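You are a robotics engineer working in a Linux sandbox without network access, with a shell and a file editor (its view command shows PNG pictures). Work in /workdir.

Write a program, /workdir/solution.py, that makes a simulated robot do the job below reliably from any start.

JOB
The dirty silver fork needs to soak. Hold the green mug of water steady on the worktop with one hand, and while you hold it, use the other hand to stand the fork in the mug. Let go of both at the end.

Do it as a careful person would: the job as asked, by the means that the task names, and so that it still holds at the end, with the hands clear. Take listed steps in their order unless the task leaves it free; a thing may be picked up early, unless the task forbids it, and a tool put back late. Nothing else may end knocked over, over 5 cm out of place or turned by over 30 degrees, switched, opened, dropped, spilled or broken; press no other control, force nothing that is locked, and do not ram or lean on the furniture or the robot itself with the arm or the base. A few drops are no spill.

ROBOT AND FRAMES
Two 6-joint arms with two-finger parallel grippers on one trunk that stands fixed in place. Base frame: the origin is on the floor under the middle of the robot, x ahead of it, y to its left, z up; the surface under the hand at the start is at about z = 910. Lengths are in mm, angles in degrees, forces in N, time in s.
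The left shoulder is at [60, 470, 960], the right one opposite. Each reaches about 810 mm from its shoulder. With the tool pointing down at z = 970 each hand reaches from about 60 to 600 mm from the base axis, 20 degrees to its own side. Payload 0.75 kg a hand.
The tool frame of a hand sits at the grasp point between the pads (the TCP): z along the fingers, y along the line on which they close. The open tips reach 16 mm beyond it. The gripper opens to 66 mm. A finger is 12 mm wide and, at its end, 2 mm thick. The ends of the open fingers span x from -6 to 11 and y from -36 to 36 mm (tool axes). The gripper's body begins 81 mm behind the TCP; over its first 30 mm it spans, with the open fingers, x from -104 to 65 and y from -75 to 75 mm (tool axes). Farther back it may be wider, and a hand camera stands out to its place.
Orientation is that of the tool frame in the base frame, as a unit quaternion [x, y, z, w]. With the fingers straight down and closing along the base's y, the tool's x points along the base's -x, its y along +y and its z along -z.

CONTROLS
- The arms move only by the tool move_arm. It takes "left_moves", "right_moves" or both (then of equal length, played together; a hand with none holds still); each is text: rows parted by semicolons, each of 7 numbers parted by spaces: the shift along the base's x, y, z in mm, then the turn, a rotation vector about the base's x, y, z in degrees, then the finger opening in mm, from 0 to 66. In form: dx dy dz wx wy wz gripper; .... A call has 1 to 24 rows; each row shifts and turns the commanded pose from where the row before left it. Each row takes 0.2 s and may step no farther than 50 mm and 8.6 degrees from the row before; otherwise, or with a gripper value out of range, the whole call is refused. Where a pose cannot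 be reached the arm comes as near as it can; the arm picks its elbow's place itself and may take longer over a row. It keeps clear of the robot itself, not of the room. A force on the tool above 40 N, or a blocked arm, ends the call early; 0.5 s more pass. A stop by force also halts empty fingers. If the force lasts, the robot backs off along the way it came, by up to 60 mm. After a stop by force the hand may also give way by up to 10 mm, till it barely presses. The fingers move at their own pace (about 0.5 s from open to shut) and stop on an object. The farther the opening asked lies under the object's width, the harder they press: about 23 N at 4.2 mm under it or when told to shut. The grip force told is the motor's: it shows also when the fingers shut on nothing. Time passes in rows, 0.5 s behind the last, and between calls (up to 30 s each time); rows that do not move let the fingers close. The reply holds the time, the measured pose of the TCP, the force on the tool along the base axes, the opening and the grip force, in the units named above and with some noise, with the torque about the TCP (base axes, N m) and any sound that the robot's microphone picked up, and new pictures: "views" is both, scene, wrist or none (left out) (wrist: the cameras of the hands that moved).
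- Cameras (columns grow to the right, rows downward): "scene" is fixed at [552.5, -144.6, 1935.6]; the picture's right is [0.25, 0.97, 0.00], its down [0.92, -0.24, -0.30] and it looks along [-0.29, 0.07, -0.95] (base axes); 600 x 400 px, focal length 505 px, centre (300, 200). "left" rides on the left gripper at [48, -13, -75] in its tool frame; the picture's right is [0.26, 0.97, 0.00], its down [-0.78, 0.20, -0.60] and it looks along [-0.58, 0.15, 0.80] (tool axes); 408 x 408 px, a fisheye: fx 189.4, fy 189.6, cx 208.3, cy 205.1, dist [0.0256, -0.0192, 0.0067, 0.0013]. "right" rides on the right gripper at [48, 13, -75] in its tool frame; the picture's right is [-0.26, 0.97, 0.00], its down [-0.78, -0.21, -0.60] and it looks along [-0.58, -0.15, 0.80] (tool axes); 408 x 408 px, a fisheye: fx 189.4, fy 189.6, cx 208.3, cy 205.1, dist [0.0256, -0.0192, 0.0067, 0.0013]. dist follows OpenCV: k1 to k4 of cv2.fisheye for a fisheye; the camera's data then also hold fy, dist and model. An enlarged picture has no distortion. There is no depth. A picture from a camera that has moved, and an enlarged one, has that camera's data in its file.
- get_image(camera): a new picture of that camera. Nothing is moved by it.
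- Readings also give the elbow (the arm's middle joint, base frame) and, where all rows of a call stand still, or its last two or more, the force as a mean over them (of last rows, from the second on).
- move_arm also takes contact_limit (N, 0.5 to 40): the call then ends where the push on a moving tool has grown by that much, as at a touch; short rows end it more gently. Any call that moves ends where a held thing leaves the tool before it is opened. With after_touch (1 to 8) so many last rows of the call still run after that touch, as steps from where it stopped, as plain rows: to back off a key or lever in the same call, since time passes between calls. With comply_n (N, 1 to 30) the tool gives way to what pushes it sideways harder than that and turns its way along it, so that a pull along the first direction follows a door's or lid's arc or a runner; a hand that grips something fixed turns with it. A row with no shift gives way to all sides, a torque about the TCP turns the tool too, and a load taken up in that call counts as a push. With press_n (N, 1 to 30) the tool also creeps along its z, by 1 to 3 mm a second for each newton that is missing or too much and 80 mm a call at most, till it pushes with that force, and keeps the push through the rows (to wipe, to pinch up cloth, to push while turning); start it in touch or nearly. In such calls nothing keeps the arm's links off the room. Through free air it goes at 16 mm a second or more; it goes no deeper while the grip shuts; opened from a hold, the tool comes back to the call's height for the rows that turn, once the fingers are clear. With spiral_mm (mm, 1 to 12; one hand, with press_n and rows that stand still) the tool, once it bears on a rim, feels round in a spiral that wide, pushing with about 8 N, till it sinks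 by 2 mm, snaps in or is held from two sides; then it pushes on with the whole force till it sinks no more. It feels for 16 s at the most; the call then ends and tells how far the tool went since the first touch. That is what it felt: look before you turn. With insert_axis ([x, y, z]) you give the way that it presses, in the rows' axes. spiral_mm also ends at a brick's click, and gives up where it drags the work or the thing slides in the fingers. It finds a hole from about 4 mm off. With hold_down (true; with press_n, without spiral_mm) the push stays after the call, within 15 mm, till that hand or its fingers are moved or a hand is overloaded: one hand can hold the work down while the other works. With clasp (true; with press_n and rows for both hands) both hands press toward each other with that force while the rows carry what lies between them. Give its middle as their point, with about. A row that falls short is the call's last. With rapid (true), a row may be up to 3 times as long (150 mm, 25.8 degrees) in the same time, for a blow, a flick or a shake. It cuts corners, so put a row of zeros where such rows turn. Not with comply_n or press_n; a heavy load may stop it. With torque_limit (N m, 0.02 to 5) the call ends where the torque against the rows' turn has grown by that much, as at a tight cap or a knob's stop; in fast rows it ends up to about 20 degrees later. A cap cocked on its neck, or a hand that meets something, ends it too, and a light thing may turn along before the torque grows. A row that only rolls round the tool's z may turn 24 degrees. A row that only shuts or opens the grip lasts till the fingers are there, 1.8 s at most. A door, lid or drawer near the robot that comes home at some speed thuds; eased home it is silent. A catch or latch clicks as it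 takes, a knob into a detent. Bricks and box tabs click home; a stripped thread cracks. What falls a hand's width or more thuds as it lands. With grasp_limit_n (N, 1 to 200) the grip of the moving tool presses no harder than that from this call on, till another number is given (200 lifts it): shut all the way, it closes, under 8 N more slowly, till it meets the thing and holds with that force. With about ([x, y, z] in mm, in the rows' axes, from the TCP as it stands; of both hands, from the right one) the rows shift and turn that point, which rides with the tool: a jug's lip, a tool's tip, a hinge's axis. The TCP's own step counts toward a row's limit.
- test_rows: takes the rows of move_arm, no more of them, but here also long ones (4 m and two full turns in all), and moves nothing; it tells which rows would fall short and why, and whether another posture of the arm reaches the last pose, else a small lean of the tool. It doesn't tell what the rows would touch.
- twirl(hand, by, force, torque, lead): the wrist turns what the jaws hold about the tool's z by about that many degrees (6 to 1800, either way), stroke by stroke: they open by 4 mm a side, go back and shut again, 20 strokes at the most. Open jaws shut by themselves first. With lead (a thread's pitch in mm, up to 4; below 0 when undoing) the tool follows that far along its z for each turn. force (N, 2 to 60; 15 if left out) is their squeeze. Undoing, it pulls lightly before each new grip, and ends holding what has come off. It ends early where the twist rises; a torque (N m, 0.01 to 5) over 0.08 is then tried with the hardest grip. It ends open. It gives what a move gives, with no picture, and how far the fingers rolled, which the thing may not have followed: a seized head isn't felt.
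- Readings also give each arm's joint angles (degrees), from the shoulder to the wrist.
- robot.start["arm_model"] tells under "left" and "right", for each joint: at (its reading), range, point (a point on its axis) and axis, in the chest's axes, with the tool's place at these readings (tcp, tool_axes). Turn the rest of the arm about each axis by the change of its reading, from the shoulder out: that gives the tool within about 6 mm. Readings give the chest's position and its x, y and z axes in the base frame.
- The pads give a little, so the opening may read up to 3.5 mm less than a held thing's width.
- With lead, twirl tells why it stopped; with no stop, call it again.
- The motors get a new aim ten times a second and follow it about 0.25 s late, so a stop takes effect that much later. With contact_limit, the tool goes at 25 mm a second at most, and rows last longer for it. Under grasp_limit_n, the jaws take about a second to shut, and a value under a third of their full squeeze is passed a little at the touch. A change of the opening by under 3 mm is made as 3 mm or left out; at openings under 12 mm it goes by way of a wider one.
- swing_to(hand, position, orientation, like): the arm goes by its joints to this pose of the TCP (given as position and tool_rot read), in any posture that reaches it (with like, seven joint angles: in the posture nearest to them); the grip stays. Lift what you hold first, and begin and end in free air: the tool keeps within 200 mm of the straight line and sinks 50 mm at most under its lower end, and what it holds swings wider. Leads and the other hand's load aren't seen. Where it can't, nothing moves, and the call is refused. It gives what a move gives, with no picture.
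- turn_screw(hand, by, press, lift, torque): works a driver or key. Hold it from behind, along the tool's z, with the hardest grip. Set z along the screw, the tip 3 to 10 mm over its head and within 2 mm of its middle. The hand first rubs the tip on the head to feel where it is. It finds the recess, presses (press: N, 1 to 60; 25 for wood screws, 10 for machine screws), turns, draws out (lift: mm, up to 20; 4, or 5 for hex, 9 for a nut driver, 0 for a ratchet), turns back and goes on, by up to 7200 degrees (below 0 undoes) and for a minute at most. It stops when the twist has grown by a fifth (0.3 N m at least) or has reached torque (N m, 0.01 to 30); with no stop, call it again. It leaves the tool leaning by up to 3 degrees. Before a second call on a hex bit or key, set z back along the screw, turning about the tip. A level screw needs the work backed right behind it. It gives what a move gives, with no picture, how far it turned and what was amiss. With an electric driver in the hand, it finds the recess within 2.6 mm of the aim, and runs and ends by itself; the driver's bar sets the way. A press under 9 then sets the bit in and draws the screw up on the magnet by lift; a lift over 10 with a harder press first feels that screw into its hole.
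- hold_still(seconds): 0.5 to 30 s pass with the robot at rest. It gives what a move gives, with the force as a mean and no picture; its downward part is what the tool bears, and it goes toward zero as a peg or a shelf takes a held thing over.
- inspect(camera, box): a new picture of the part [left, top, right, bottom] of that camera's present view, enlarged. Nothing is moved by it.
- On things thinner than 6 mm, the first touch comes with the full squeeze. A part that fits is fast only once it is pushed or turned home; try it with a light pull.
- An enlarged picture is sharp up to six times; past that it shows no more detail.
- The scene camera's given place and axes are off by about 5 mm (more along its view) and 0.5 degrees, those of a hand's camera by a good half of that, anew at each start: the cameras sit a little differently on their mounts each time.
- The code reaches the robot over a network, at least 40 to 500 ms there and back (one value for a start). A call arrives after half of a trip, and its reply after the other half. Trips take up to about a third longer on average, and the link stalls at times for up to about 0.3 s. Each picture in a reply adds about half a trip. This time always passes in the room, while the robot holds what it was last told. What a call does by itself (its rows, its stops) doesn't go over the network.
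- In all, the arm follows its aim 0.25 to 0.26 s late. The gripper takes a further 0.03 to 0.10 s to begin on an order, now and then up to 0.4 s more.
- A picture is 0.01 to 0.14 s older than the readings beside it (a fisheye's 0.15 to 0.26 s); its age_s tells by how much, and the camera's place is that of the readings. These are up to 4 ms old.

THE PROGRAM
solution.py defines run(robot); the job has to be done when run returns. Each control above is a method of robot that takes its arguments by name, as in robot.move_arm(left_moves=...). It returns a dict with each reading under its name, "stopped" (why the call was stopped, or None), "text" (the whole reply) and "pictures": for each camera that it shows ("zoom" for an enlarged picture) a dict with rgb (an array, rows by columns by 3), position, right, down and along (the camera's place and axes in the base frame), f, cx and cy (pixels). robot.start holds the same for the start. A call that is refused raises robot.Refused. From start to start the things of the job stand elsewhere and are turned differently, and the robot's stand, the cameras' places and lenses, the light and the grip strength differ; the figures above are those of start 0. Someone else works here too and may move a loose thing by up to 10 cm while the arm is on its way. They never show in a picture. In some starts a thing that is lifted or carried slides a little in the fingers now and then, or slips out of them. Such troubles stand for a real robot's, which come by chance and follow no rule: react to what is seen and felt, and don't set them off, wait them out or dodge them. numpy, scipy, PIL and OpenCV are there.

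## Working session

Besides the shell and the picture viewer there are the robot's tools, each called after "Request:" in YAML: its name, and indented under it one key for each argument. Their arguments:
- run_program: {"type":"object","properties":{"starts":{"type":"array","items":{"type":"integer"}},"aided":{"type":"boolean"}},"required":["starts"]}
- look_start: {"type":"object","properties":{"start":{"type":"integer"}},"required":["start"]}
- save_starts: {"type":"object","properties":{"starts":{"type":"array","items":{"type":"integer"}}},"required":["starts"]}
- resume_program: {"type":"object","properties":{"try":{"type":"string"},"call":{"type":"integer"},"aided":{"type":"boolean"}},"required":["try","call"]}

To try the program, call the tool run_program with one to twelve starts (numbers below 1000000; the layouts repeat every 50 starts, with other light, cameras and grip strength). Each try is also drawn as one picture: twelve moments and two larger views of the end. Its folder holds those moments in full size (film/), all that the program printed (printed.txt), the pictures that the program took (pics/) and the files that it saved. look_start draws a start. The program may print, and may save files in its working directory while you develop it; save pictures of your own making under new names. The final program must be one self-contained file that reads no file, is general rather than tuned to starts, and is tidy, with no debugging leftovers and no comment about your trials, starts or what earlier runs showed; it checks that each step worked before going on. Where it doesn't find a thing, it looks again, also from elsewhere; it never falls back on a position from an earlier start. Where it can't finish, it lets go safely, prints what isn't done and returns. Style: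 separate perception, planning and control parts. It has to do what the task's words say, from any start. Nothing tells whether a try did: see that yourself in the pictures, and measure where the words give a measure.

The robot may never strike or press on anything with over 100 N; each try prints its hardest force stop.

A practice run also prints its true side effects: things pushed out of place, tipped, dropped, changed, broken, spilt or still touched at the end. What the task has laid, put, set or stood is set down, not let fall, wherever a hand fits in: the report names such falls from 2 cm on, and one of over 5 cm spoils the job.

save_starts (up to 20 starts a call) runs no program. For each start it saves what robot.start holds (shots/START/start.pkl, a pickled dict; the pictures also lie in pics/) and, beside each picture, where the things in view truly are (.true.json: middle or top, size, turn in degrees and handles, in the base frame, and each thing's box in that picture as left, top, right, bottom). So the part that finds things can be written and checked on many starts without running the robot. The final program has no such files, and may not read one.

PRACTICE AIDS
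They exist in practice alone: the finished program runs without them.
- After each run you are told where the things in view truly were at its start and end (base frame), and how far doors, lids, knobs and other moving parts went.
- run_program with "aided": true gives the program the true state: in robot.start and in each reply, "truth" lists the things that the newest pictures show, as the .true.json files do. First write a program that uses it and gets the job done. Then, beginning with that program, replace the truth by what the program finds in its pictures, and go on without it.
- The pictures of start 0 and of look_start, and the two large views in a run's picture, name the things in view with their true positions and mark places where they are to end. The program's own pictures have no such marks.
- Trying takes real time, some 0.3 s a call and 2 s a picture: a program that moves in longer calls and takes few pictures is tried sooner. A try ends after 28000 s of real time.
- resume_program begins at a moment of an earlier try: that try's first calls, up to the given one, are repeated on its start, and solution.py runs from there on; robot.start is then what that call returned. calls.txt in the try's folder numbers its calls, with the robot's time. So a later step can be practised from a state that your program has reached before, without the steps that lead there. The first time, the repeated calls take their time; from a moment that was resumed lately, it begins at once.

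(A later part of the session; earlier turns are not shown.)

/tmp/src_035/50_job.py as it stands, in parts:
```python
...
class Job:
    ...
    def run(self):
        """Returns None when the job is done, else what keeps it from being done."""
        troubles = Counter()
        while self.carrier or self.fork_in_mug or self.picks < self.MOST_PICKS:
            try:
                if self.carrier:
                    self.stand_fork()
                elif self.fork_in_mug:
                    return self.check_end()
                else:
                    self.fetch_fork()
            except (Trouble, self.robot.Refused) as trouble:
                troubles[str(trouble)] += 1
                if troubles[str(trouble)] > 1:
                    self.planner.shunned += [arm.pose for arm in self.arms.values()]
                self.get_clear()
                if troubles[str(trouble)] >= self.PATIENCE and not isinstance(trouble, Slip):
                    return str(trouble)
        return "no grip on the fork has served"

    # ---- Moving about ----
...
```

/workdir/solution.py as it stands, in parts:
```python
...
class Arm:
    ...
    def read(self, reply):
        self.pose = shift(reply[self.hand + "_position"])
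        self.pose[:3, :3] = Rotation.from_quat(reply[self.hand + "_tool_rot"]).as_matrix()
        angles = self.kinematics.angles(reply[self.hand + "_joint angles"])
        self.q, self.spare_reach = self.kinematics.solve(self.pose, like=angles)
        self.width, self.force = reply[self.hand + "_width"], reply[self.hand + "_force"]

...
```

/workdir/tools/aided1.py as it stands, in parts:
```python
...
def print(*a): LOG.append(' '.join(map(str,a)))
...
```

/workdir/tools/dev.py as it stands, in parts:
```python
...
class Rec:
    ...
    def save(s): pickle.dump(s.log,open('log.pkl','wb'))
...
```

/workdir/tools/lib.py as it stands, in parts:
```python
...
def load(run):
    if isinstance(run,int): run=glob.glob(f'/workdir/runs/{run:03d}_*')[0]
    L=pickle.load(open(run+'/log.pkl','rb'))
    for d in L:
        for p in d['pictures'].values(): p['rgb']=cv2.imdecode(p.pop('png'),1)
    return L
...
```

View /workdir/runs/037_start2025/film.png

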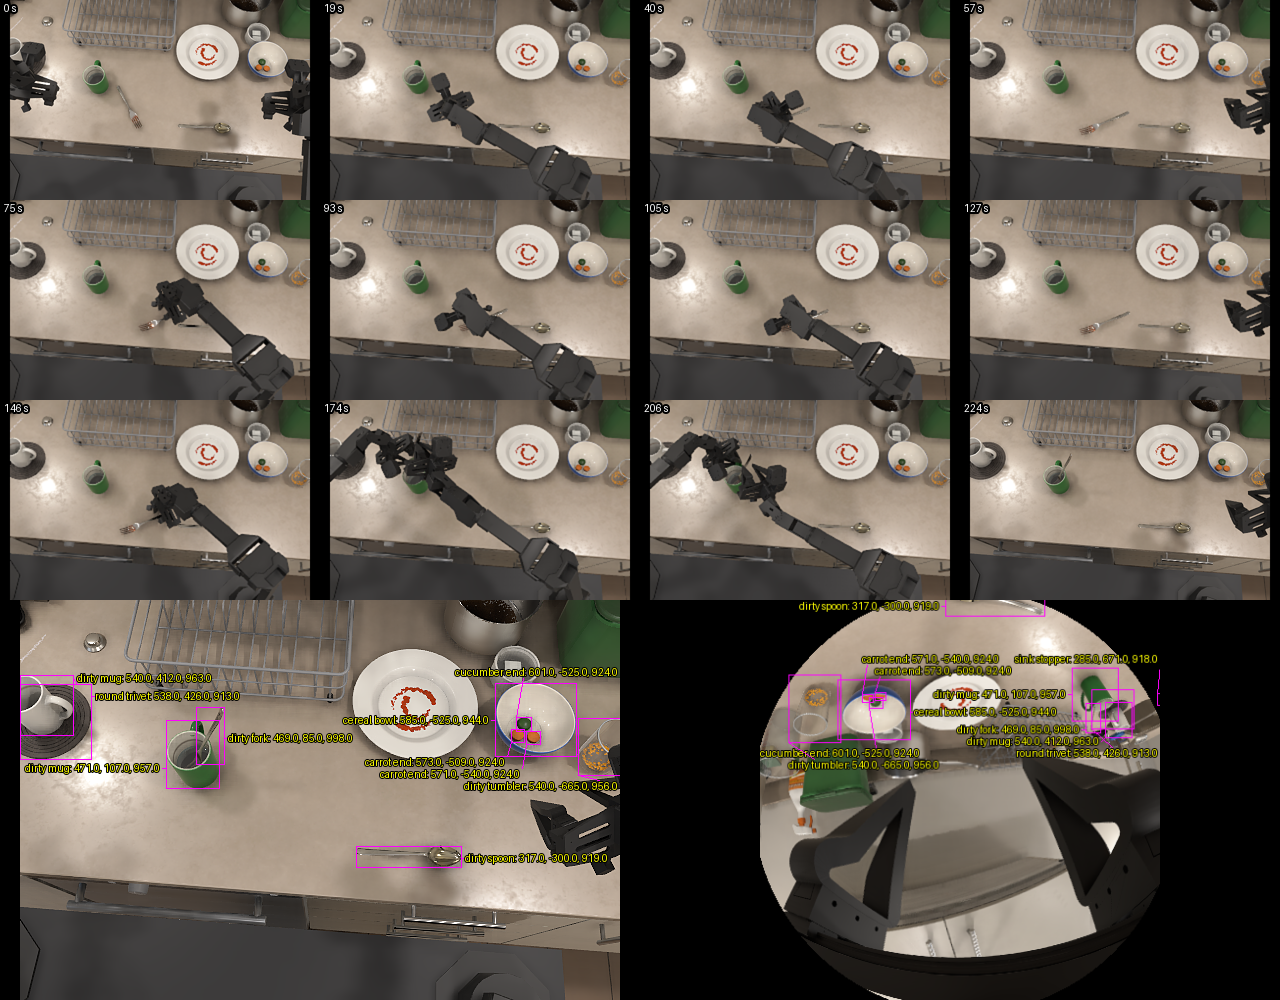

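```bash
cd /workdir; cp solution.py /tmp/solution_037.py; head -70 runs/037_start2003/calls.txt | cut -c1-200; for r in runs/037_*; do echo $r $(grep -c "left the tool" $r/calls.txt); done
```

```text
1 3.3 s move_arm
2 8.0 s move_arm
3 8.2 s get_image
4 8.5 s get_image
5 8.8 s get_image
6 9.1 s inspect
7 10.9 s inspect
8 19.9 s move_arm
9 22.8 s move_arm
10 23.0 s inspect
11 29.9 s move_arm
12 32.8 s move_arm
13 33.0 s get_image
14 33.3 s get_image
15 33.6 s get_image
16 33.9 s inspect
17 35.5 s inspect
18 44.6 s move_arm
19 46.9 s move_arm
20 47.1 s inspect
21 50.5 s move_arm
22 50.7 s inspect
23 54.0 s move_arm
24 56.3 s move_arm
25 58.6 s move_arm
26 60.9 s move_arm
27 63.4 s move_arm
28 63.6 s inspect
29 64.3 s get_image
30 64.6 s inspect
31 70.5 s move_arm
32 74.0 s move_arm
33 74.2 s inspect
34 76.2 s move_arm
35 77.2 s move_arm
36 77.4 s inspect
37 81.4 s move_arm
38 81.6 s inspect
39 84.6 s move_arm
40 84.8 s inspect
41 85.2 s inspect
42 88.5 s move_arm
43 89.8 s move_arm
44 90.0 s inspect
45 92.4 s move_arm
46 93.6 s move_arm
47 97.5 s move_arm
48 97.7 s inspect
49 100.2 s move_arm
50 101.5 s move_arm
51 103.8 s move_arm
52 106.1 s move_arm
53 108.6 s move_arm
54 109.9 s move_arm
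55 112.2 s move_arm
56 114.5 s move_arm
57 116.8 s move_arm
58 119.2 s move_arm
59 121.5 s move_arm
60 124.4 s move_arm
61 125.9 s move_arm
62 128.6 s move_arm
63 132.8 s move_arm
64 138.1 s move_arm
65 138.3 s get_image
66 138.6 s inspect
67 139.1 s inspect
runs/037_start2003 0
runs/037_start2008 0
runs/037_start2014 0
runs/037_start2020 0
runs/037_start2025 0
runs/037_start2027 0
runs/037_start2034 0
runs/037_start2038 0
```

```bash
cd /workdir; python3 - <<'E'
p='src/50_job.py'
s=open(p).read()
a='''                    return str(trouble)
        return "no grip'''
b='''                    return str(trouble)
                print(f"Looking again, as {trouble}.")
        return "no grip'''
assert s.count(a)==1
open(p,'w').write(s.replace(a,b))
E
tools/build.sh; diff /tmp/solution_037.py solution.py; python3 -c "import ast;ast.parse(open('solution.py').read())"; awk 'length>120' solution.py | wc -l; grep -nE "open\(|truth|pickle|imread|np\.load" solution.py
```

```text
1380a1381
>                 print(f"Looking again, as {trouble}.")
0
```

Request:
run_program:
  starts: [40,41,42,43,44,45,46,47,48,49]
  aided: false

```text
start 40: the program ran to its end; ended at 109 s after 55 calls; force stops 0; side effects: none; picture: runs/038_start40/film.png
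truly, at the start (base frame, mm): dirty mug middle [413.0, 199.0, 957.0], turned 38.0 degrees; dirty fork middle [507.0, -68.0, 921.0], turned 81.0 degrees; mug coffee top [399.0, 188.0, 917.0], turned 38.0 degrees; dirty spoon middle [400.0, -238.0, 919.0], turned -90.0 degrees; dishwasher program dial middle [290.0, 179.0, 777.0], turned to 0.0 degrees (shut 0.0, open 240.0); dirty mug middle [590.0, 362.0, 963.0], turned -90.0 degrees; carrot end middle [623.0, -559.0, 924.0], turned -90.0 degrees; cereal bowl middle [635.0, -575.0, 944.0], turned -90.0 degrees; round trivet middle [588.0, 376.0, 913.0], turned -90.0 degrees; top drawer middle [512.0, -462.0, 779.0], slid to 0.0 (shut 0.0, open 475.0); cucumber end middle [651.0, -575.0, 924.0], turned -90.0 degrees; dirty tumbler middle [590.0, -715.0, 956.0], turned -90.0 degrees
truly, at the end (base frame, mm): dirty mug middle [413.0, 199.0, 957.0], turned 37.0 degrees; dirty fork middle [389.0, 161.0, 997.0], turned 75.0 degrees; mug coffee top [399.0, 188.0, 917.0], turned 37.0 degrees; sink stopper middle [335.0, 621.0, 918.0], turned -105.0 degrees; dirty spoon middle [400.0, -238.0, 919.0], turned -90.0 degrees; dirty mug middle [590.0, 362.0, 963.0], turned -90.0 degrees; round trivet middle [588.0, 376.0, 913.0], turned -90.0 degrees
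truly, parts that move: dishwasher program dial turns from 0 (shut) to 240 (open) degrees: 0 at the start, 0 to 0 on the way, 0 at the end; top drawer slides from 0 (shut) to 475 (open) mm: 0 at the start, 0 to 0 on the way, 0 at the end; disposer button slides from 0 (shut) to 6 (open) mm: -0 at the start, -0 to -0 on the way, -0 at the end
Done: the fork stands in the mug, and both hands are clear.

start 41: the program ran to its end; ended at 205 s after 97 calls; force stops 0; side effects: none; picture: runs/038_start41/film.png
truly, at the start (base frame, mm): dirty mug middle [462.0, 90.0, 957.0], turned -172.0 degrees; dirty fork middle [458.0, -131.0, 921.0], turned -174.0 degrees; mug coffee top [480.0, 93.0, 917.0], turned -172.0 degrees; dirty spoon middle [359.0, -300.0, 919.0], turned -90.0 degrees; dishwasher program dial middle [340.0, 229.0, 777.0], turned to 0.0 degrees (shut 0.0, open 240.0)
truly, at the end (base frame, mm): dirty mug middle [462.0, 91.0, 957.0], turned -172.0 degrees; dirty fork middle [477.0, 65.0, 996.0], turned 84.0 degrees; mug coffee top [480.0, 94.0, 917.0], turned -172.0 degrees; dirty spoon middle [359.0, -300.0, 919.0], turned -90.0 degrees; sink stopper middle [385.0, 671.0, 918.0], turned -105.0 degrees; dirty mug middle [640.0, 412.0, 963.0], turned -90.0 degrees
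truly, parts that move: dishwasher program dial turns from 0 (shut) to 240 (open) degrees: 0 at the start, 0 to 0 on the way, 0 at the end; dishwasher start button slides from 0 (shut) to 2 (open) mm: -0 at the start, -0 to -0 on the way, -0 at the end; top drawer slides from 0 (shut) to 475 (open) mm: 0 at the start, 0 to 0 on the way, 0 at the end; second drawer slides from 0 (shut) to 475 (open) mm: 0 at the start, 0 to 0 on the way, 0 at the end; dishwasher power button slides from 0 (shut) to 2 (open) mm: -0 at the start, -0 to -0 on the way, -0 at the end; wall cupboard light button slides from 0 (shut) to 2 (open) mm: -0 at the start, -0 to -0 on the way, -0 at the end
Looking again, as the fork isn't where it was.
Done: the fork stands in the mug, and both hands are clear.

start 42: the program ran to its end; ended at 256 s after 124 calls; force stops 0; side effects: none; picture: runs/038_start42/film.png
truly, at the start (base frame, mm): dirty mug middle [485.0, 46.0, 957.0], turned -54.0 degrees; dirty fork middle [548.0, -159.0, 921.0], turned 78.0 degrees; mug coffee top [474.0, 61.0, 917.0], turned -54.0 degrees; dirty mug middle [540.0, 212.0, 963.0], turned -90.0 degrees; round trivet middle [538.0, 226.0, 913.0], turned -90.0 degrees; dishwasher program dial middle [240.0, 29.0, 777.0], turned to 0.0 degrees (shut 0.0, open 240.0); sink stopper middle [285.0, 471.0, 918.0], turned -105.0 degrees; dirty spoon middle [350.0, -466.0, 919.0], turned -90.0 degrees
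truly, at the end (base frame, mm): dirty mug middle [484.0, 46.0, 957.0], turned -55.0 degrees; dirty fork middle [449.0, 74.0, 996.0], turned -31.0 degrees; mug coffee top [474.0, 60.0, 917.0], turned -55.0 degrees; dirty spoon middle [350.0, -466.0, 919.0], turned -90.0 degrees; sink stopper middle [285.0, 471.0, 918.0], turned -105.0 degrees; dirty mug middle [540.0, 212.0, 963.0], turned -90.0 degrees; dirty dinner plate middle [625.0, -505.0, 922.0], turned -90.0 degrees; round trivet middle [538.0, 226.0, 913.0], turned -90.0 degrees
truly, parts that move: dishwasher program dial turns from 0 (shut) to 240 (open) degrees: 0 at the start, 0 to 0 on the way, 0 at the end; tap spout turns from -50 (shut) to 50 (open) degrees: 50 at the start, 50 to 50 on the way, 50 at the end; disposer button slides from 0 (shut) to 6 (open) mm: -0 at the start, -0 to -0 on the way, -0 at the end
Looking again, as the fork slipped out of the fingers.
Looking again, as the fork slipped out of the fingers.
Done: the fork stands in the mug, and both hands are clear.

start 43: the program ran to its end; ended at 116 s after 59 calls; force stops 0; side effects: none; picture: runs/038_start43/film.png
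truly, at the start (base frame, mm): dirty mug middle [456.0, 19.0, 957.0], turned 44.0 degrees; dirty fork middle [497.0, -192.0, 921.0], turned 52.0 degrees; dirty spoon middle [355.0, -350.0, 919.0], turned -90.0 degrees; dishwasher program dial middle [340.0, 179.0, 777.0], turned to 0.0 degrees (shut 0.0, open 240.0)
truly, at the end (base frame, mm): dirty mug middle [457.0, 19.0, 957.0], turned 43.0 degrees; dirty fork middle [429.0, -17.0, 996.0], turned 57.0 degrees; mug coffee top [444.0, 7.0, 917.0], turned 43.0 degrees; dirty spoon middle [355.0, -350.0, 919.0], turned -90.0 degrees; sink stopper middle [385.0, 621.0, 918.0], turned -105.0 degrees; dirty mug middle [640.0, 362.0, 963.0], turned -90.0 degrees
truly, parts that move: dishwasher program dial turns from 0 (shut) to 240 (open) degrees: 0 at the start, 0 to 0 on the way, 0 at the end; top drawer slides from 0 (shut) to 475 (open) mm: 0 at the start, 0 to 0 on the way, 0 at the end; dishwasher start button slides from 0 (shut) to 2 (open) mm: -0 at the start, -0 to -0 on the way, -0 at the end; second drawer slides from 0 (shut) to 475 (open) mm: 0 at the start, 0 to 0 on the way, 0 at the end; dishwasher power button slides from 0 (shut) to 2 (open) mm: -0 at the start, -0 to -0 on the way, -0 at the end; disposer button slides from 0 (shut) to 6 (open) mm: -0 at the start, -0 to -0 on the way, -0 at the end
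Done: the fork stands in the mug, and both hands are clear.

start 44: the program ran to its end; ended at 114 s after 58 calls; force stops 0; side effects: none; picture: runs/038_start44/film.png
truly, at the start (base frame, mm): dirty mug middle [534.0, 160.0, 957.0], turned 109.0 degrees; dirty fork middle [441.0, -69.0, 921.0], turned 114.0 degrees; mug coffee top [540.0, 143.0, 917.0], turned 109.0 degrees; dirty spoon middle [429.0, -350.0, 919.0], turned -90.0 degrees; dishwasher program dial middle [290.0, 179.0, 777.0], turned to 0.0 degrees (shut 0.0, open 240.0); dirty mug middle [590.0, 362.0, 963.0], turned -90.0 degrees; cereal bowl middle [635.0, -575.0, 944.0], turned -90.0 degrees; round trivet middle [588.0, 376.0, 913.0], turned -90.0 degrees; top drawer middle [512.0, -462.0, 779.0], slid to 0.0 (shut 0.0, open 475.0); cucumber end middle [651.0, -575.0, 924.0], turned -90.0 degrees; dirty tumbler middle [590.0, -715.0, 956.0], turned -90.0 degrees
truly, at the end (base frame, mm): dirty mug middle [532.0, 160.0, 957.0], turned 112.0 degrees; dirty fork middle [516.0, 127.0, 996.0], turned 37.0 degrees; mug coffee top [539.0, 143.0, 917.0], turned 112.0 degrees; dirty spoon middle [429.0, -350.0, 919.0], turned -90.0 degrees; sink stopper middle [335.0, 621.0, 918.0], turned -105.0 degrees; dirty mug middle [590.0, 362.0, 963.0], turned -90.0 degrees; round trivet middle [588.0, 376.0, 913.0], turned -90.0 degrees
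truly, parts that move: dishwasher program dial turns from 0 (shut) to 240 (open) degrees: 0 at the start, 0 to 0 on the way, 0 at the end; top drawer slides from 0 (shut) to 475 (open) mm: 0 at the start, 0 to 0 on the way, 0 at the end; disposer button slides from 0 (shut) to 6 (open) mm: -0 at the start, -0 to -0 on the way, -0 at the end
Done: the fork stands in the mug, and both hands are clear.

start 45: the program ran to its end; ended at 111 s after 58 calls; force stops 0; side effects: none; picture: runs/038_start45/film.png
truly, at the start (base frame, mm): dirty mug middle [350.0, 163.0, 957.0], turned -173.0 degrees; dirty fork middle [483.0, -103.0, 921.0], turned 57.0 degrees; mug coffee top [368.0, 165.0, 917.0], turned -173.0 degrees; dirty spoon middle [291.0, -350.0, 919.0], turned -90.0 degrees; dirty mug middle [540.0, 362.0, 963.0], turned -90.0 degrees; carrot end middle [573.0, -559.0, 924.0], turned -90.0 degrees; cereal bowl middle [585.0, -575.0, 944.0], turned -90.0 degrees; carrot end middle [571.0, -590.0, 924.0], turned -90.0 degrees; dishwasher program dial middle [240.0, 179.0, 777.0], turned to 0.0 degrees (shut 0.0, open 240.0); round trivet middle [538.0, 376.0, 913.0], turned -90.0 degrees; cucumber end middle [601.0, -575.0, 924.0], turned -90.0 degrees; dirty tumbler middle [540.0, -715.0, 956.0], turned -90.0 degrees; top drawer middle [462.0, -462.0, 779.0], slid to 0.0 (shut 0.0, open 475.0); dirty dinner plate middle [625.0, -355.0, 922.0], turned -90.0 degrees
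truly, at the end (base frame, mm): dirty mug middle [349.0, 165.0, 957.0], turned -176.0 degrees; dirty fork middle [371.0, 137.0, 997.0], turned 95.0 degrees; mug coffee top [367.0, 166.0, 917.0], turned -176.0 degrees; dirty spoon middle [291.0, -350.0, 919.0], turned -90.0 degrees; dirty mug middle [540.0, 362.0, 963.0], turned -90.0 degrees; sink stopper middle [285.0, 621.0, 918.0], turned -105.0 degrees; round trivet middle [538.0, 376.0, 913.0], turned -90.0 degrees; cereal bowl middle [585.0, -575.0, 944.0], turned -90.0 degrees; carrot end middle [573.0, -559.0, 924.0], turned -90.0 degrees; carrot end middle [571.0, -590.0, 924.0], turned -90.0 degrees; cucumber end middle [601.0, -575.0, 924.0], turned -90.0 degrees
truly, parts that move: dishwasher program dial turns from 0 (shut) to 240 (open) degrees: 0 at the start, 0 to 0 on the way, 0 at the end; top drawer slides from 0 (shut) to 475 (open) mm: 0 at the start, 0 to 0 on the way, 0 at the end; second drawer slides from 0 (shut) to 475 (open) mm: 0 at the start, 0 to 0 on the way, 0 at the end; disposer button slides from 0 (shut) to 6 (open) mm: -0 at the start, -0 to -0 on the way, -0 at the end
Done: the fork stands in the mug, and both hands are clear.

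start 46: the program ran to its end; ended at 113 s after 55 calls; force stops 0; side effects: none; picture: runs/038_start46/film.png
truly, at the start (base frame, mm): dirty mug middle [338.0, 44.0, 957.0], turned 159.0 degrees; dirty fork middle [463.0, -56.0, 921.0], turned 3.0 degrees; mug coffee top [355.0, 38.0, 917.0], turned 159.0 degrees; dirty spoon middle [350.0, -299.0, 919.0], turned -90.0 degrees; dishwasher program dial middle [240.0, 129.0, 777.0], turned to 0.0 degrees (shut 0.0, open 240.0); dirty mug middle [540.0, 312.0, 963.0], turned -90.0 degrees; round trivet middle [538.0, 326.0, 913.0], turned -90.0 degrees
truly, at the end (base frame, mm): dirty mug middle [338.0, 45.0, 957.0], turned 158.0 degrees; dirty fork middle [340.0, 60.0, 998.0], turned -56.0 degrees; mug coffee top [355.0, 39.0, 917.0], turned 158.0 degrees; dirty spoon middle [350.0, -299.0, 919.0], turned -90.0 degrees; sink stopper middle [285.0, 571.0, 918.0], turned -105.0 degrees; dirty mug middle [540.0, 312.0, 963.0], turned -90.0 degrees; round trivet middle [538.0, 326.0, 913.0], turned -90.0 degrees; carrot end middle [573.0, -609.0, 924.0], turned -90.0 degrees; cereal bowl middle [585.0, -625.0, 944.0], turned -90.0 degrees; dirty dinner plate middle [625.0, -405.0, 922.0], turned -90.0 degrees; carrot end middle [571.0, -640.0, 924.0], turned -90.0 degrees
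truly, parts that move: dishwasher program dial turns from 0 (shut) to 240 (open) degrees: 0 at the start, 0 to 0 on the way, 0 at the end; disposer button slides from 0 (shut) to 6 (open) mm: -0 at the start, -0 to -0 on the way, -0 at the end
Done: the fork stands in the mug, and both hands are clear.

start 47: the program ran to its end; ended at 185 s after 87 calls; force stops 0; side effects: none; picture: runs/038_start47/film.png
truly, at the start (base frame, mm): dirty mug middle [298.0, 199.0, 957.0], turned -85.0 degrees; dirty fork middle [287.0, -69.0, 921.0], turned 45.0 degrees; mug coffee top [297.0, 217.0, 917.0], turned -85.0 degrees; dirty spoon middle [290.0, -300.0, 919.0], turned -90.0 degrees; dirty mug middle [540.0, 412.0, 963.0], turned -90.0 degrees; round trivet middle [538.0, 426.0, 913.0], turned -90.0 degrees; cereal bowl middle [585.0, -525.0, 944.0], turned -90.0 degrees; dirty tumbler middle [540.0, -665.0, 956.0], turned -90.0 degrees; cucumber end middle [601.0, -525.0, 924.0], turned -90.0 degrees; top drawer middle [462.0, -412.0, 779.0], slid to 0.0 (shut 0.0, open 475.0); sink stopper middle [285.0, 671.0, 918.0], turned -105.0 degrees; dirty dinner plate middle [625.0, -305.0, 922.0], turned -90.0 degrees
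truly, at the end (base frame, mm): dirty mug middle [299.0, 199.0, 957.0], turned -85.0 degrees; dirty fork middle [270.0, 208.0, 996.0], turned 16.0 degrees; mug coffee top [297.0, 217.0, 917.0], turned -85.0 degrees; dirty spoon middle [290.0, -300.0, 919.0], turned -90.0 degrees; dirty mug middle [540.0, 412.0, 963.0], turned -90.0 degrees; round trivet middle [538.0, 426.0, 913.0], turned -90.0 degrees; sink stopper middle [285.0, 671.0, 918.0], turned -105.0 degrees; cereal bowl middle [585.0, -525.0, 944.0], turned -90.0 degrees; carrot end middle [573.0, -509.0, 924.0], turned -90.0 degrees; carrot end middle [571.0, -540.0, 924.0], turned -90.0 degrees; cucumber end middle [601.0, -525.0, 924.0], turned -90.0 degrees; dirty tumbler middle [540.0, -665.0, 956.0], turned -90.0 degrees
truly, parts that move: top drawer slides from 0 (shut) to 475 (open) mm: 0 at the start, 0 to 0 on the way, 0 at the end; dishwasher program dial turns from 0 (shut) to 240 (open) degrees: 0 at the start, 0 to 0 on the way, 0 at the end
Done: the fork stands in the mug, and both hands are clear.

start 48: the program ran to its end; ended at 150 s after 68 calls; force stops 0; side effects: none; picture: runs/038_start48/film.png
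truly, at the start (base frame, mm): dirty mug middle [542.0, 68.0, 957.0], turned -157.0 degrees; dirty fork middle [441.0, -127.0, 921.0], turned 110.0 degrees; mug coffee top [559.0, 75.0, 917.0], turned -157.0 degrees; dishwasher program dial middle [290.0, 79.0, 777.0], turned to 0.0 degrees (shut 0.0, open 240.0); dirty mug middle [590.0, 262.0, 963.0], turned -90.0 degrees; round trivet middle [588.0, 276.0, 913.0], turned -90.0 degrees
truly, at the end (base frame, mm): dirty mug middle [541.0, 63.0, 957.0], turned -148.0 degrees; dirty fork middle [546.0, 45.0, 997.0], turned 66.0 degrees; mug coffee top [557.0, 72.0, 917.0], turned -148.0 degrees; sink stopper middle [335.0, 521.0, 918.0], turned -105.0 degrees; dirty spoon middle [435.0, -450.0, 919.0], turned -90.0 degrees; dirty mug middle [590.0, 262.0, 963.0], turned -90.0 degrees; round trivet middle [588.0, 276.0, 913.0], turned -90.0 degrees
truly, parts that move: dishwasher program dial turns from 0 (shut) to 240 (open) degrees: 0 at the start, 0 to 0 on the way, 0 at the end; top drawer slides from 0 (shut) to 475 (open) mm: 0 at the start, 0 to 0 on the way, 0 at the end; disposer button slides from 0 (shut) to 6 (open) mm: -0 at the start, -0 to -0 on the way, -0 at the end
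Looking again, as the mug isn't where it was.
Done: the fork stands in the mug, and both hands are clear.

start 49: the program ran to its end; ended at 160 s after 83 calls; force stops 0; side effects: none; picture: runs/038_start49/film.png
truly, at the start (base frame, mm): dirty mug middle [526.0, -93.0, 957.0], turned -102.0 degrees; dirty fork middle [427.0, -236.0, 921.0], turned -4.0 degrees; mug coffee top [530.0, -76.0, 917.0], turned -102.0 degrees; sink stopper middle [335.0, 621.0, 918.0], turned -105.0 degrees; dirty spoon middle [400.0, -409.0, 919.0], turned -90.0 degrees; dirty mug middle [590.0, 362.0, 963.0], turned -90.0 degrees; round trivet middle [588.0, 376.0, 913.0], turned -90.0 degrees
truly, at the end (base frame, mm): dirty mug middle [525.0, -94.0, 957.0], turned -105.0 degrees; dirty fork middle [522.0, -49.0, 996.0], turned -74.0 degrees; mug coffee top [529.0, -76.0, 917.0], turned -105.0 degrees; dirty spoon middle [400.0, -409.0, 919.0], turned -90.0 degrees; sink stopper middle [335.0, 621.0, 918.0], turned -105.0 degrees; dirty mug middle [590.0, 362.0, 963.0], turned -90.0 degrees; round trivet middle [588.0, 376.0, 913.0], turned -90.0 degrees
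truly, parts that move: top drawer slides from 0 (shut) to 475 (open) mm: 0 at the start, 0 to 0 on the way, 0 at the end; second drawer slides from 0 (shut) to 475 (open) mm: 0 at the start, 0 to 0 on the way, 0 at the end; dishwasher program dial turns from 0 (shut) to 240 (open) degrees: 0 at the start, 0 to 0 on the way, 0 at the end
Done: the fork stands in the mug, and both hands are clear.
```

```bash
cd /workdir; cp solution.py /tmp/solution_038.py; ls runs/038_start40/film runs/038_start40/pics | head -80; tail -22 runs/038_start40/calls.txt
```

```text
runs/038_start40/film:
00_0s.png
01_8s.png
02_19s.png
03_33s.png
04_43s.png
05_53s.png
06_60s.png
07_73s.png
08_87s.png
09_101s.png
10_107s.png
11_109s.png

runs/038_start40/pics:
000_left.json
000_left.png
000_right.json
000_right.png
000_scene.json
000_scene.png
004_scene.json
004_scene.png
005_left.json
005_left.png
006_right.json
006_right.png
007_zoom.json
007_zoom.png
008_zoom.json
008_zoom.png
012_zoom.json
012_zoom.png
014_zoom.json
014_zoom.png
022_zoom.json
022_zoom.png
023_scene.json
023_scene.png
024_zoom.json
024_zoom.png
028_zoom.json
028_zoom.png
032_zoom.json
032_zoom.png
035_zoom.json
035_zoom.png
037_zoom.json
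037_zoom.png
038_zoom.json
038_zoom.png
041_zoom.json
041_zoom.png
046_zoom.json
046_zoom.png
068_scene.json
068_scene.png
069_zoom.json
069_zoom.png
070_zoom.json
070_zoom.png
34 63.1 s move_arm
35 64.1 s move_arm
36 68.1 s move_arm
37 68.3 s inspect
38 70.9 s move_arm
39 73.2 s move_arm
40 75.4 s move_arm
41 77.7 s move_arm
42 80.3 s move_arm
43 82.5 s move_arm
44 84.8 s move_arm
45 87.0 s move_arm
46 89.7 s move_arm
47 92.3 s move_arm
48 93.7 s move_arm
49 96.6 s move_arm
50 101.3 s move_arm
51 106.8 s move_arm
52 107.8 s move_arm
53 107.9 s get_image
54 108.1 s inspect
55 108.5 s inspect
```

```bash
cd /workdir; cat > tools/verify.py <<'E'
import sys,glob,json,re
import numpy as np
from PIL import Image,ImageDraw
mugs={40:(399,188),41:(480,94),42:(474,60),43:(444,7),44:(539,143),45:(367,166),46:(355,39),47:(297,217),48:(557,72),49:(529,-76)}
for part,ss in enumerate(([40,41,42,43,44],[45,46,47,48,49])):
    S=270;im=Image.new('RGB',(S*5,S*5))
    for r,s in enumerate(ss):
        d=f'runs/038_start{s}';c=json.load(open(d+'/pics/000_scene.json'))
        p=np.array([*mugs[s],1020.])-c['position'];u=c['cx']+c['f']*(p@c['right'])/(p@c['along']);v=c['cy']+c['f']*(p@c['down'])/(p@c['along'])
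        fs=sorted(glob.glob(d+'/film/*.png'))
        for k,f in enumerate([fs[7],fs[8],fs[9],fs[10]]):
            a=Image.open(f).convert('RGB');sc=a.width/600
            t=a.crop([int(sc*x) for x in(u-85,v-85,u+85,v+85)]).resize((S,S),Image.LANCZOS).point(lambda x:255*(x/255)**.7)
            ImageDraw.Draw(t).text((3,3),f'{s} '+f.split('_')[-1][:-4],fill='yellow');im.paste(t,(k*S,r*S))
        z=Image.open(sorted(glob.glob(d+'/pics/*_zoom.png'))[-1]).convert('RGB');m=min(z.size)
        im.paste(z.crop(((z.width-m)//2,(z.height-m)//2,(z.width+m)//2,(z.height+m)//2)).resize((S,S),Image.LANCZOS),(4*S,r*S))
    im.save(f'view/final{part}.png')
E
python3 tools/verify.py
```

```text
(no output)
```

View /workdir/view/final0.png

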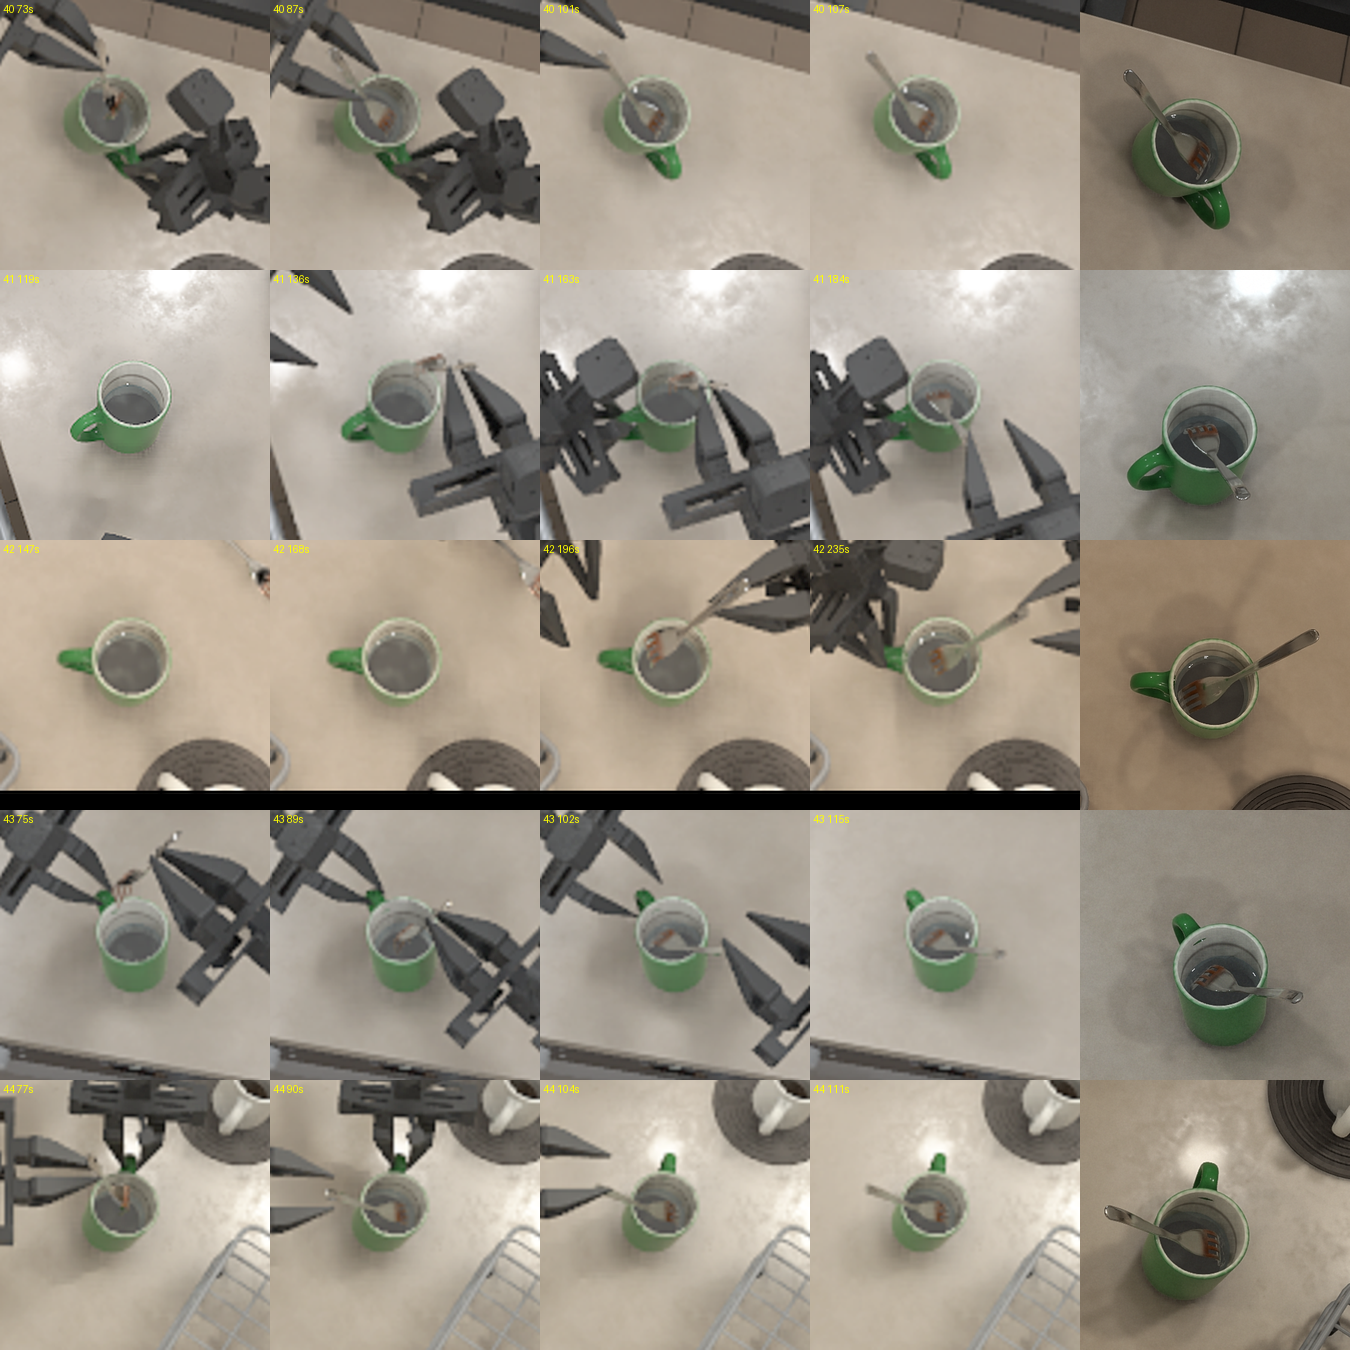

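View /workdir/view/final1.png

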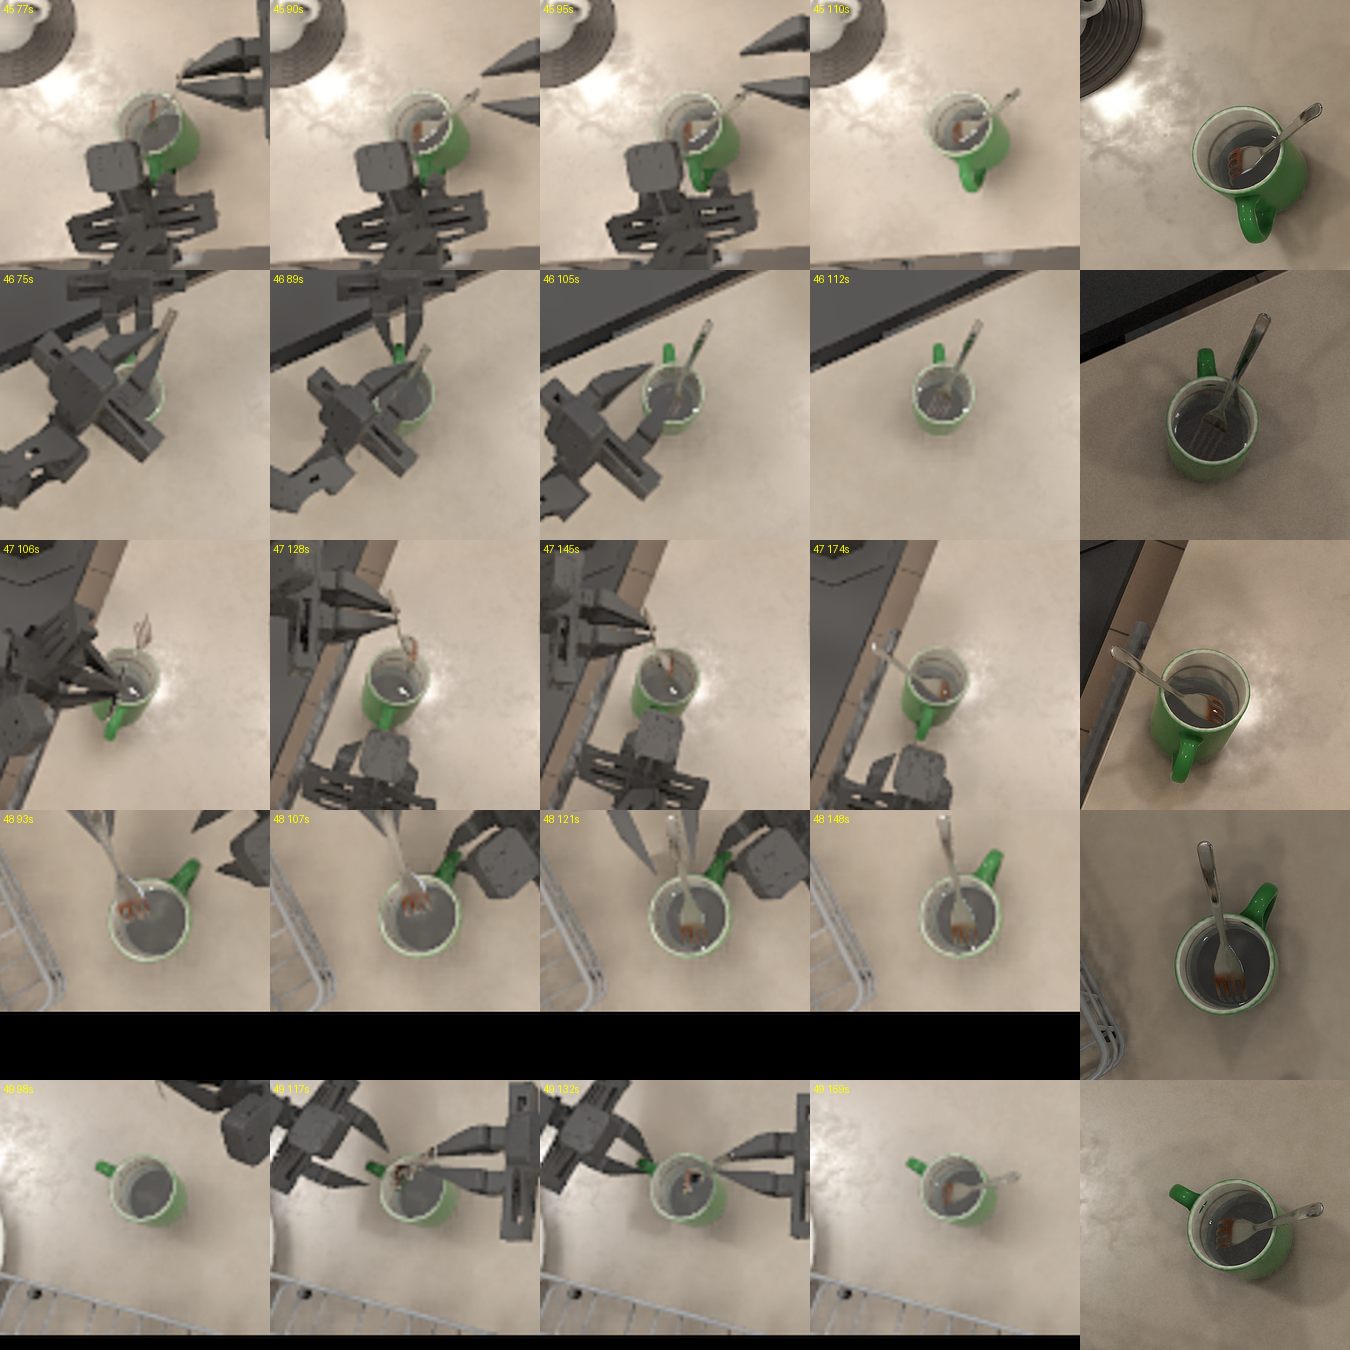

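```bash
cd /workdir; python3 - <<'E'
import glob
from PIL import Image,ImageDraw
rows=[sorted(glob.glob('runs/038_start41/pics/*_scene.png'))[:4],sorted(glob.glob('runs/038_start42/pics/*_scene.png'))[:8]]
z=sorted(glob.glob('runs/038_start48/pics/*_zoom.png'));print([f[-12:-9] for f in z], [f[-13:-10] for f in sorted(glob.glob('runs/038_start48/pics/*_scene.png'))])
fs=rows[0]+rows[1]
im=Image.new('RGB',(1440,240*3+180*2))
for i,f in enumerate(fs):
    t=Image.open(f).convert('RGB').resize((360,240),Image.LANCZOS);ImageDraw.Draw(t).text((3,3),f[14:16]+' '+f[-13:-10],fill='yellow');im.paste(t,(i%4*360,i//4*240))
for i,f in enumerate(z[5:21]):
    t=Image.open(f).convert('RGB');t.thumbnail((180,180));ImageDraw.Draw(t).text((3,3),'48 '+f[-12:-9],fill='yellow');im.paste(t,(i%8*180,720+i//8*180))
im.save('view/retries.png')
E
cmp solution.py runs/038_start40/solution.py && echo same
```

```text
['007', '008', '011', '015', '023', '025', '029', '033', '037', '042', '043', '047', '049', '053', '054', '058', '063', '087', '088'] ['000', '004', '024', '041', '086']
same
```

View /workdir/view/retries.png

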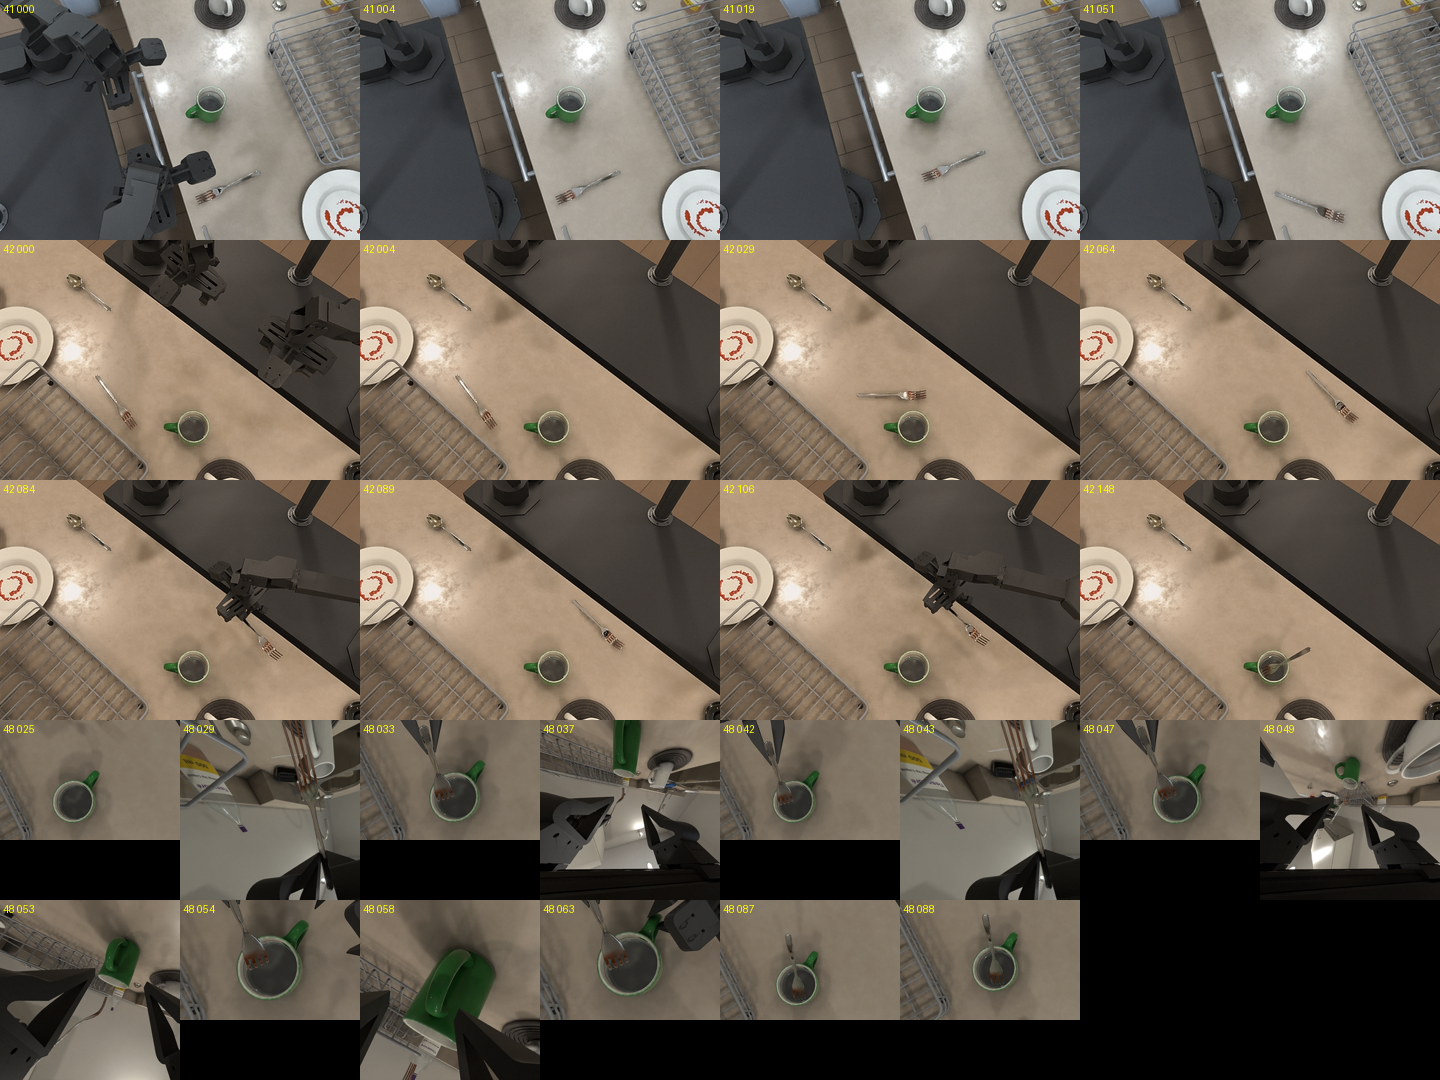

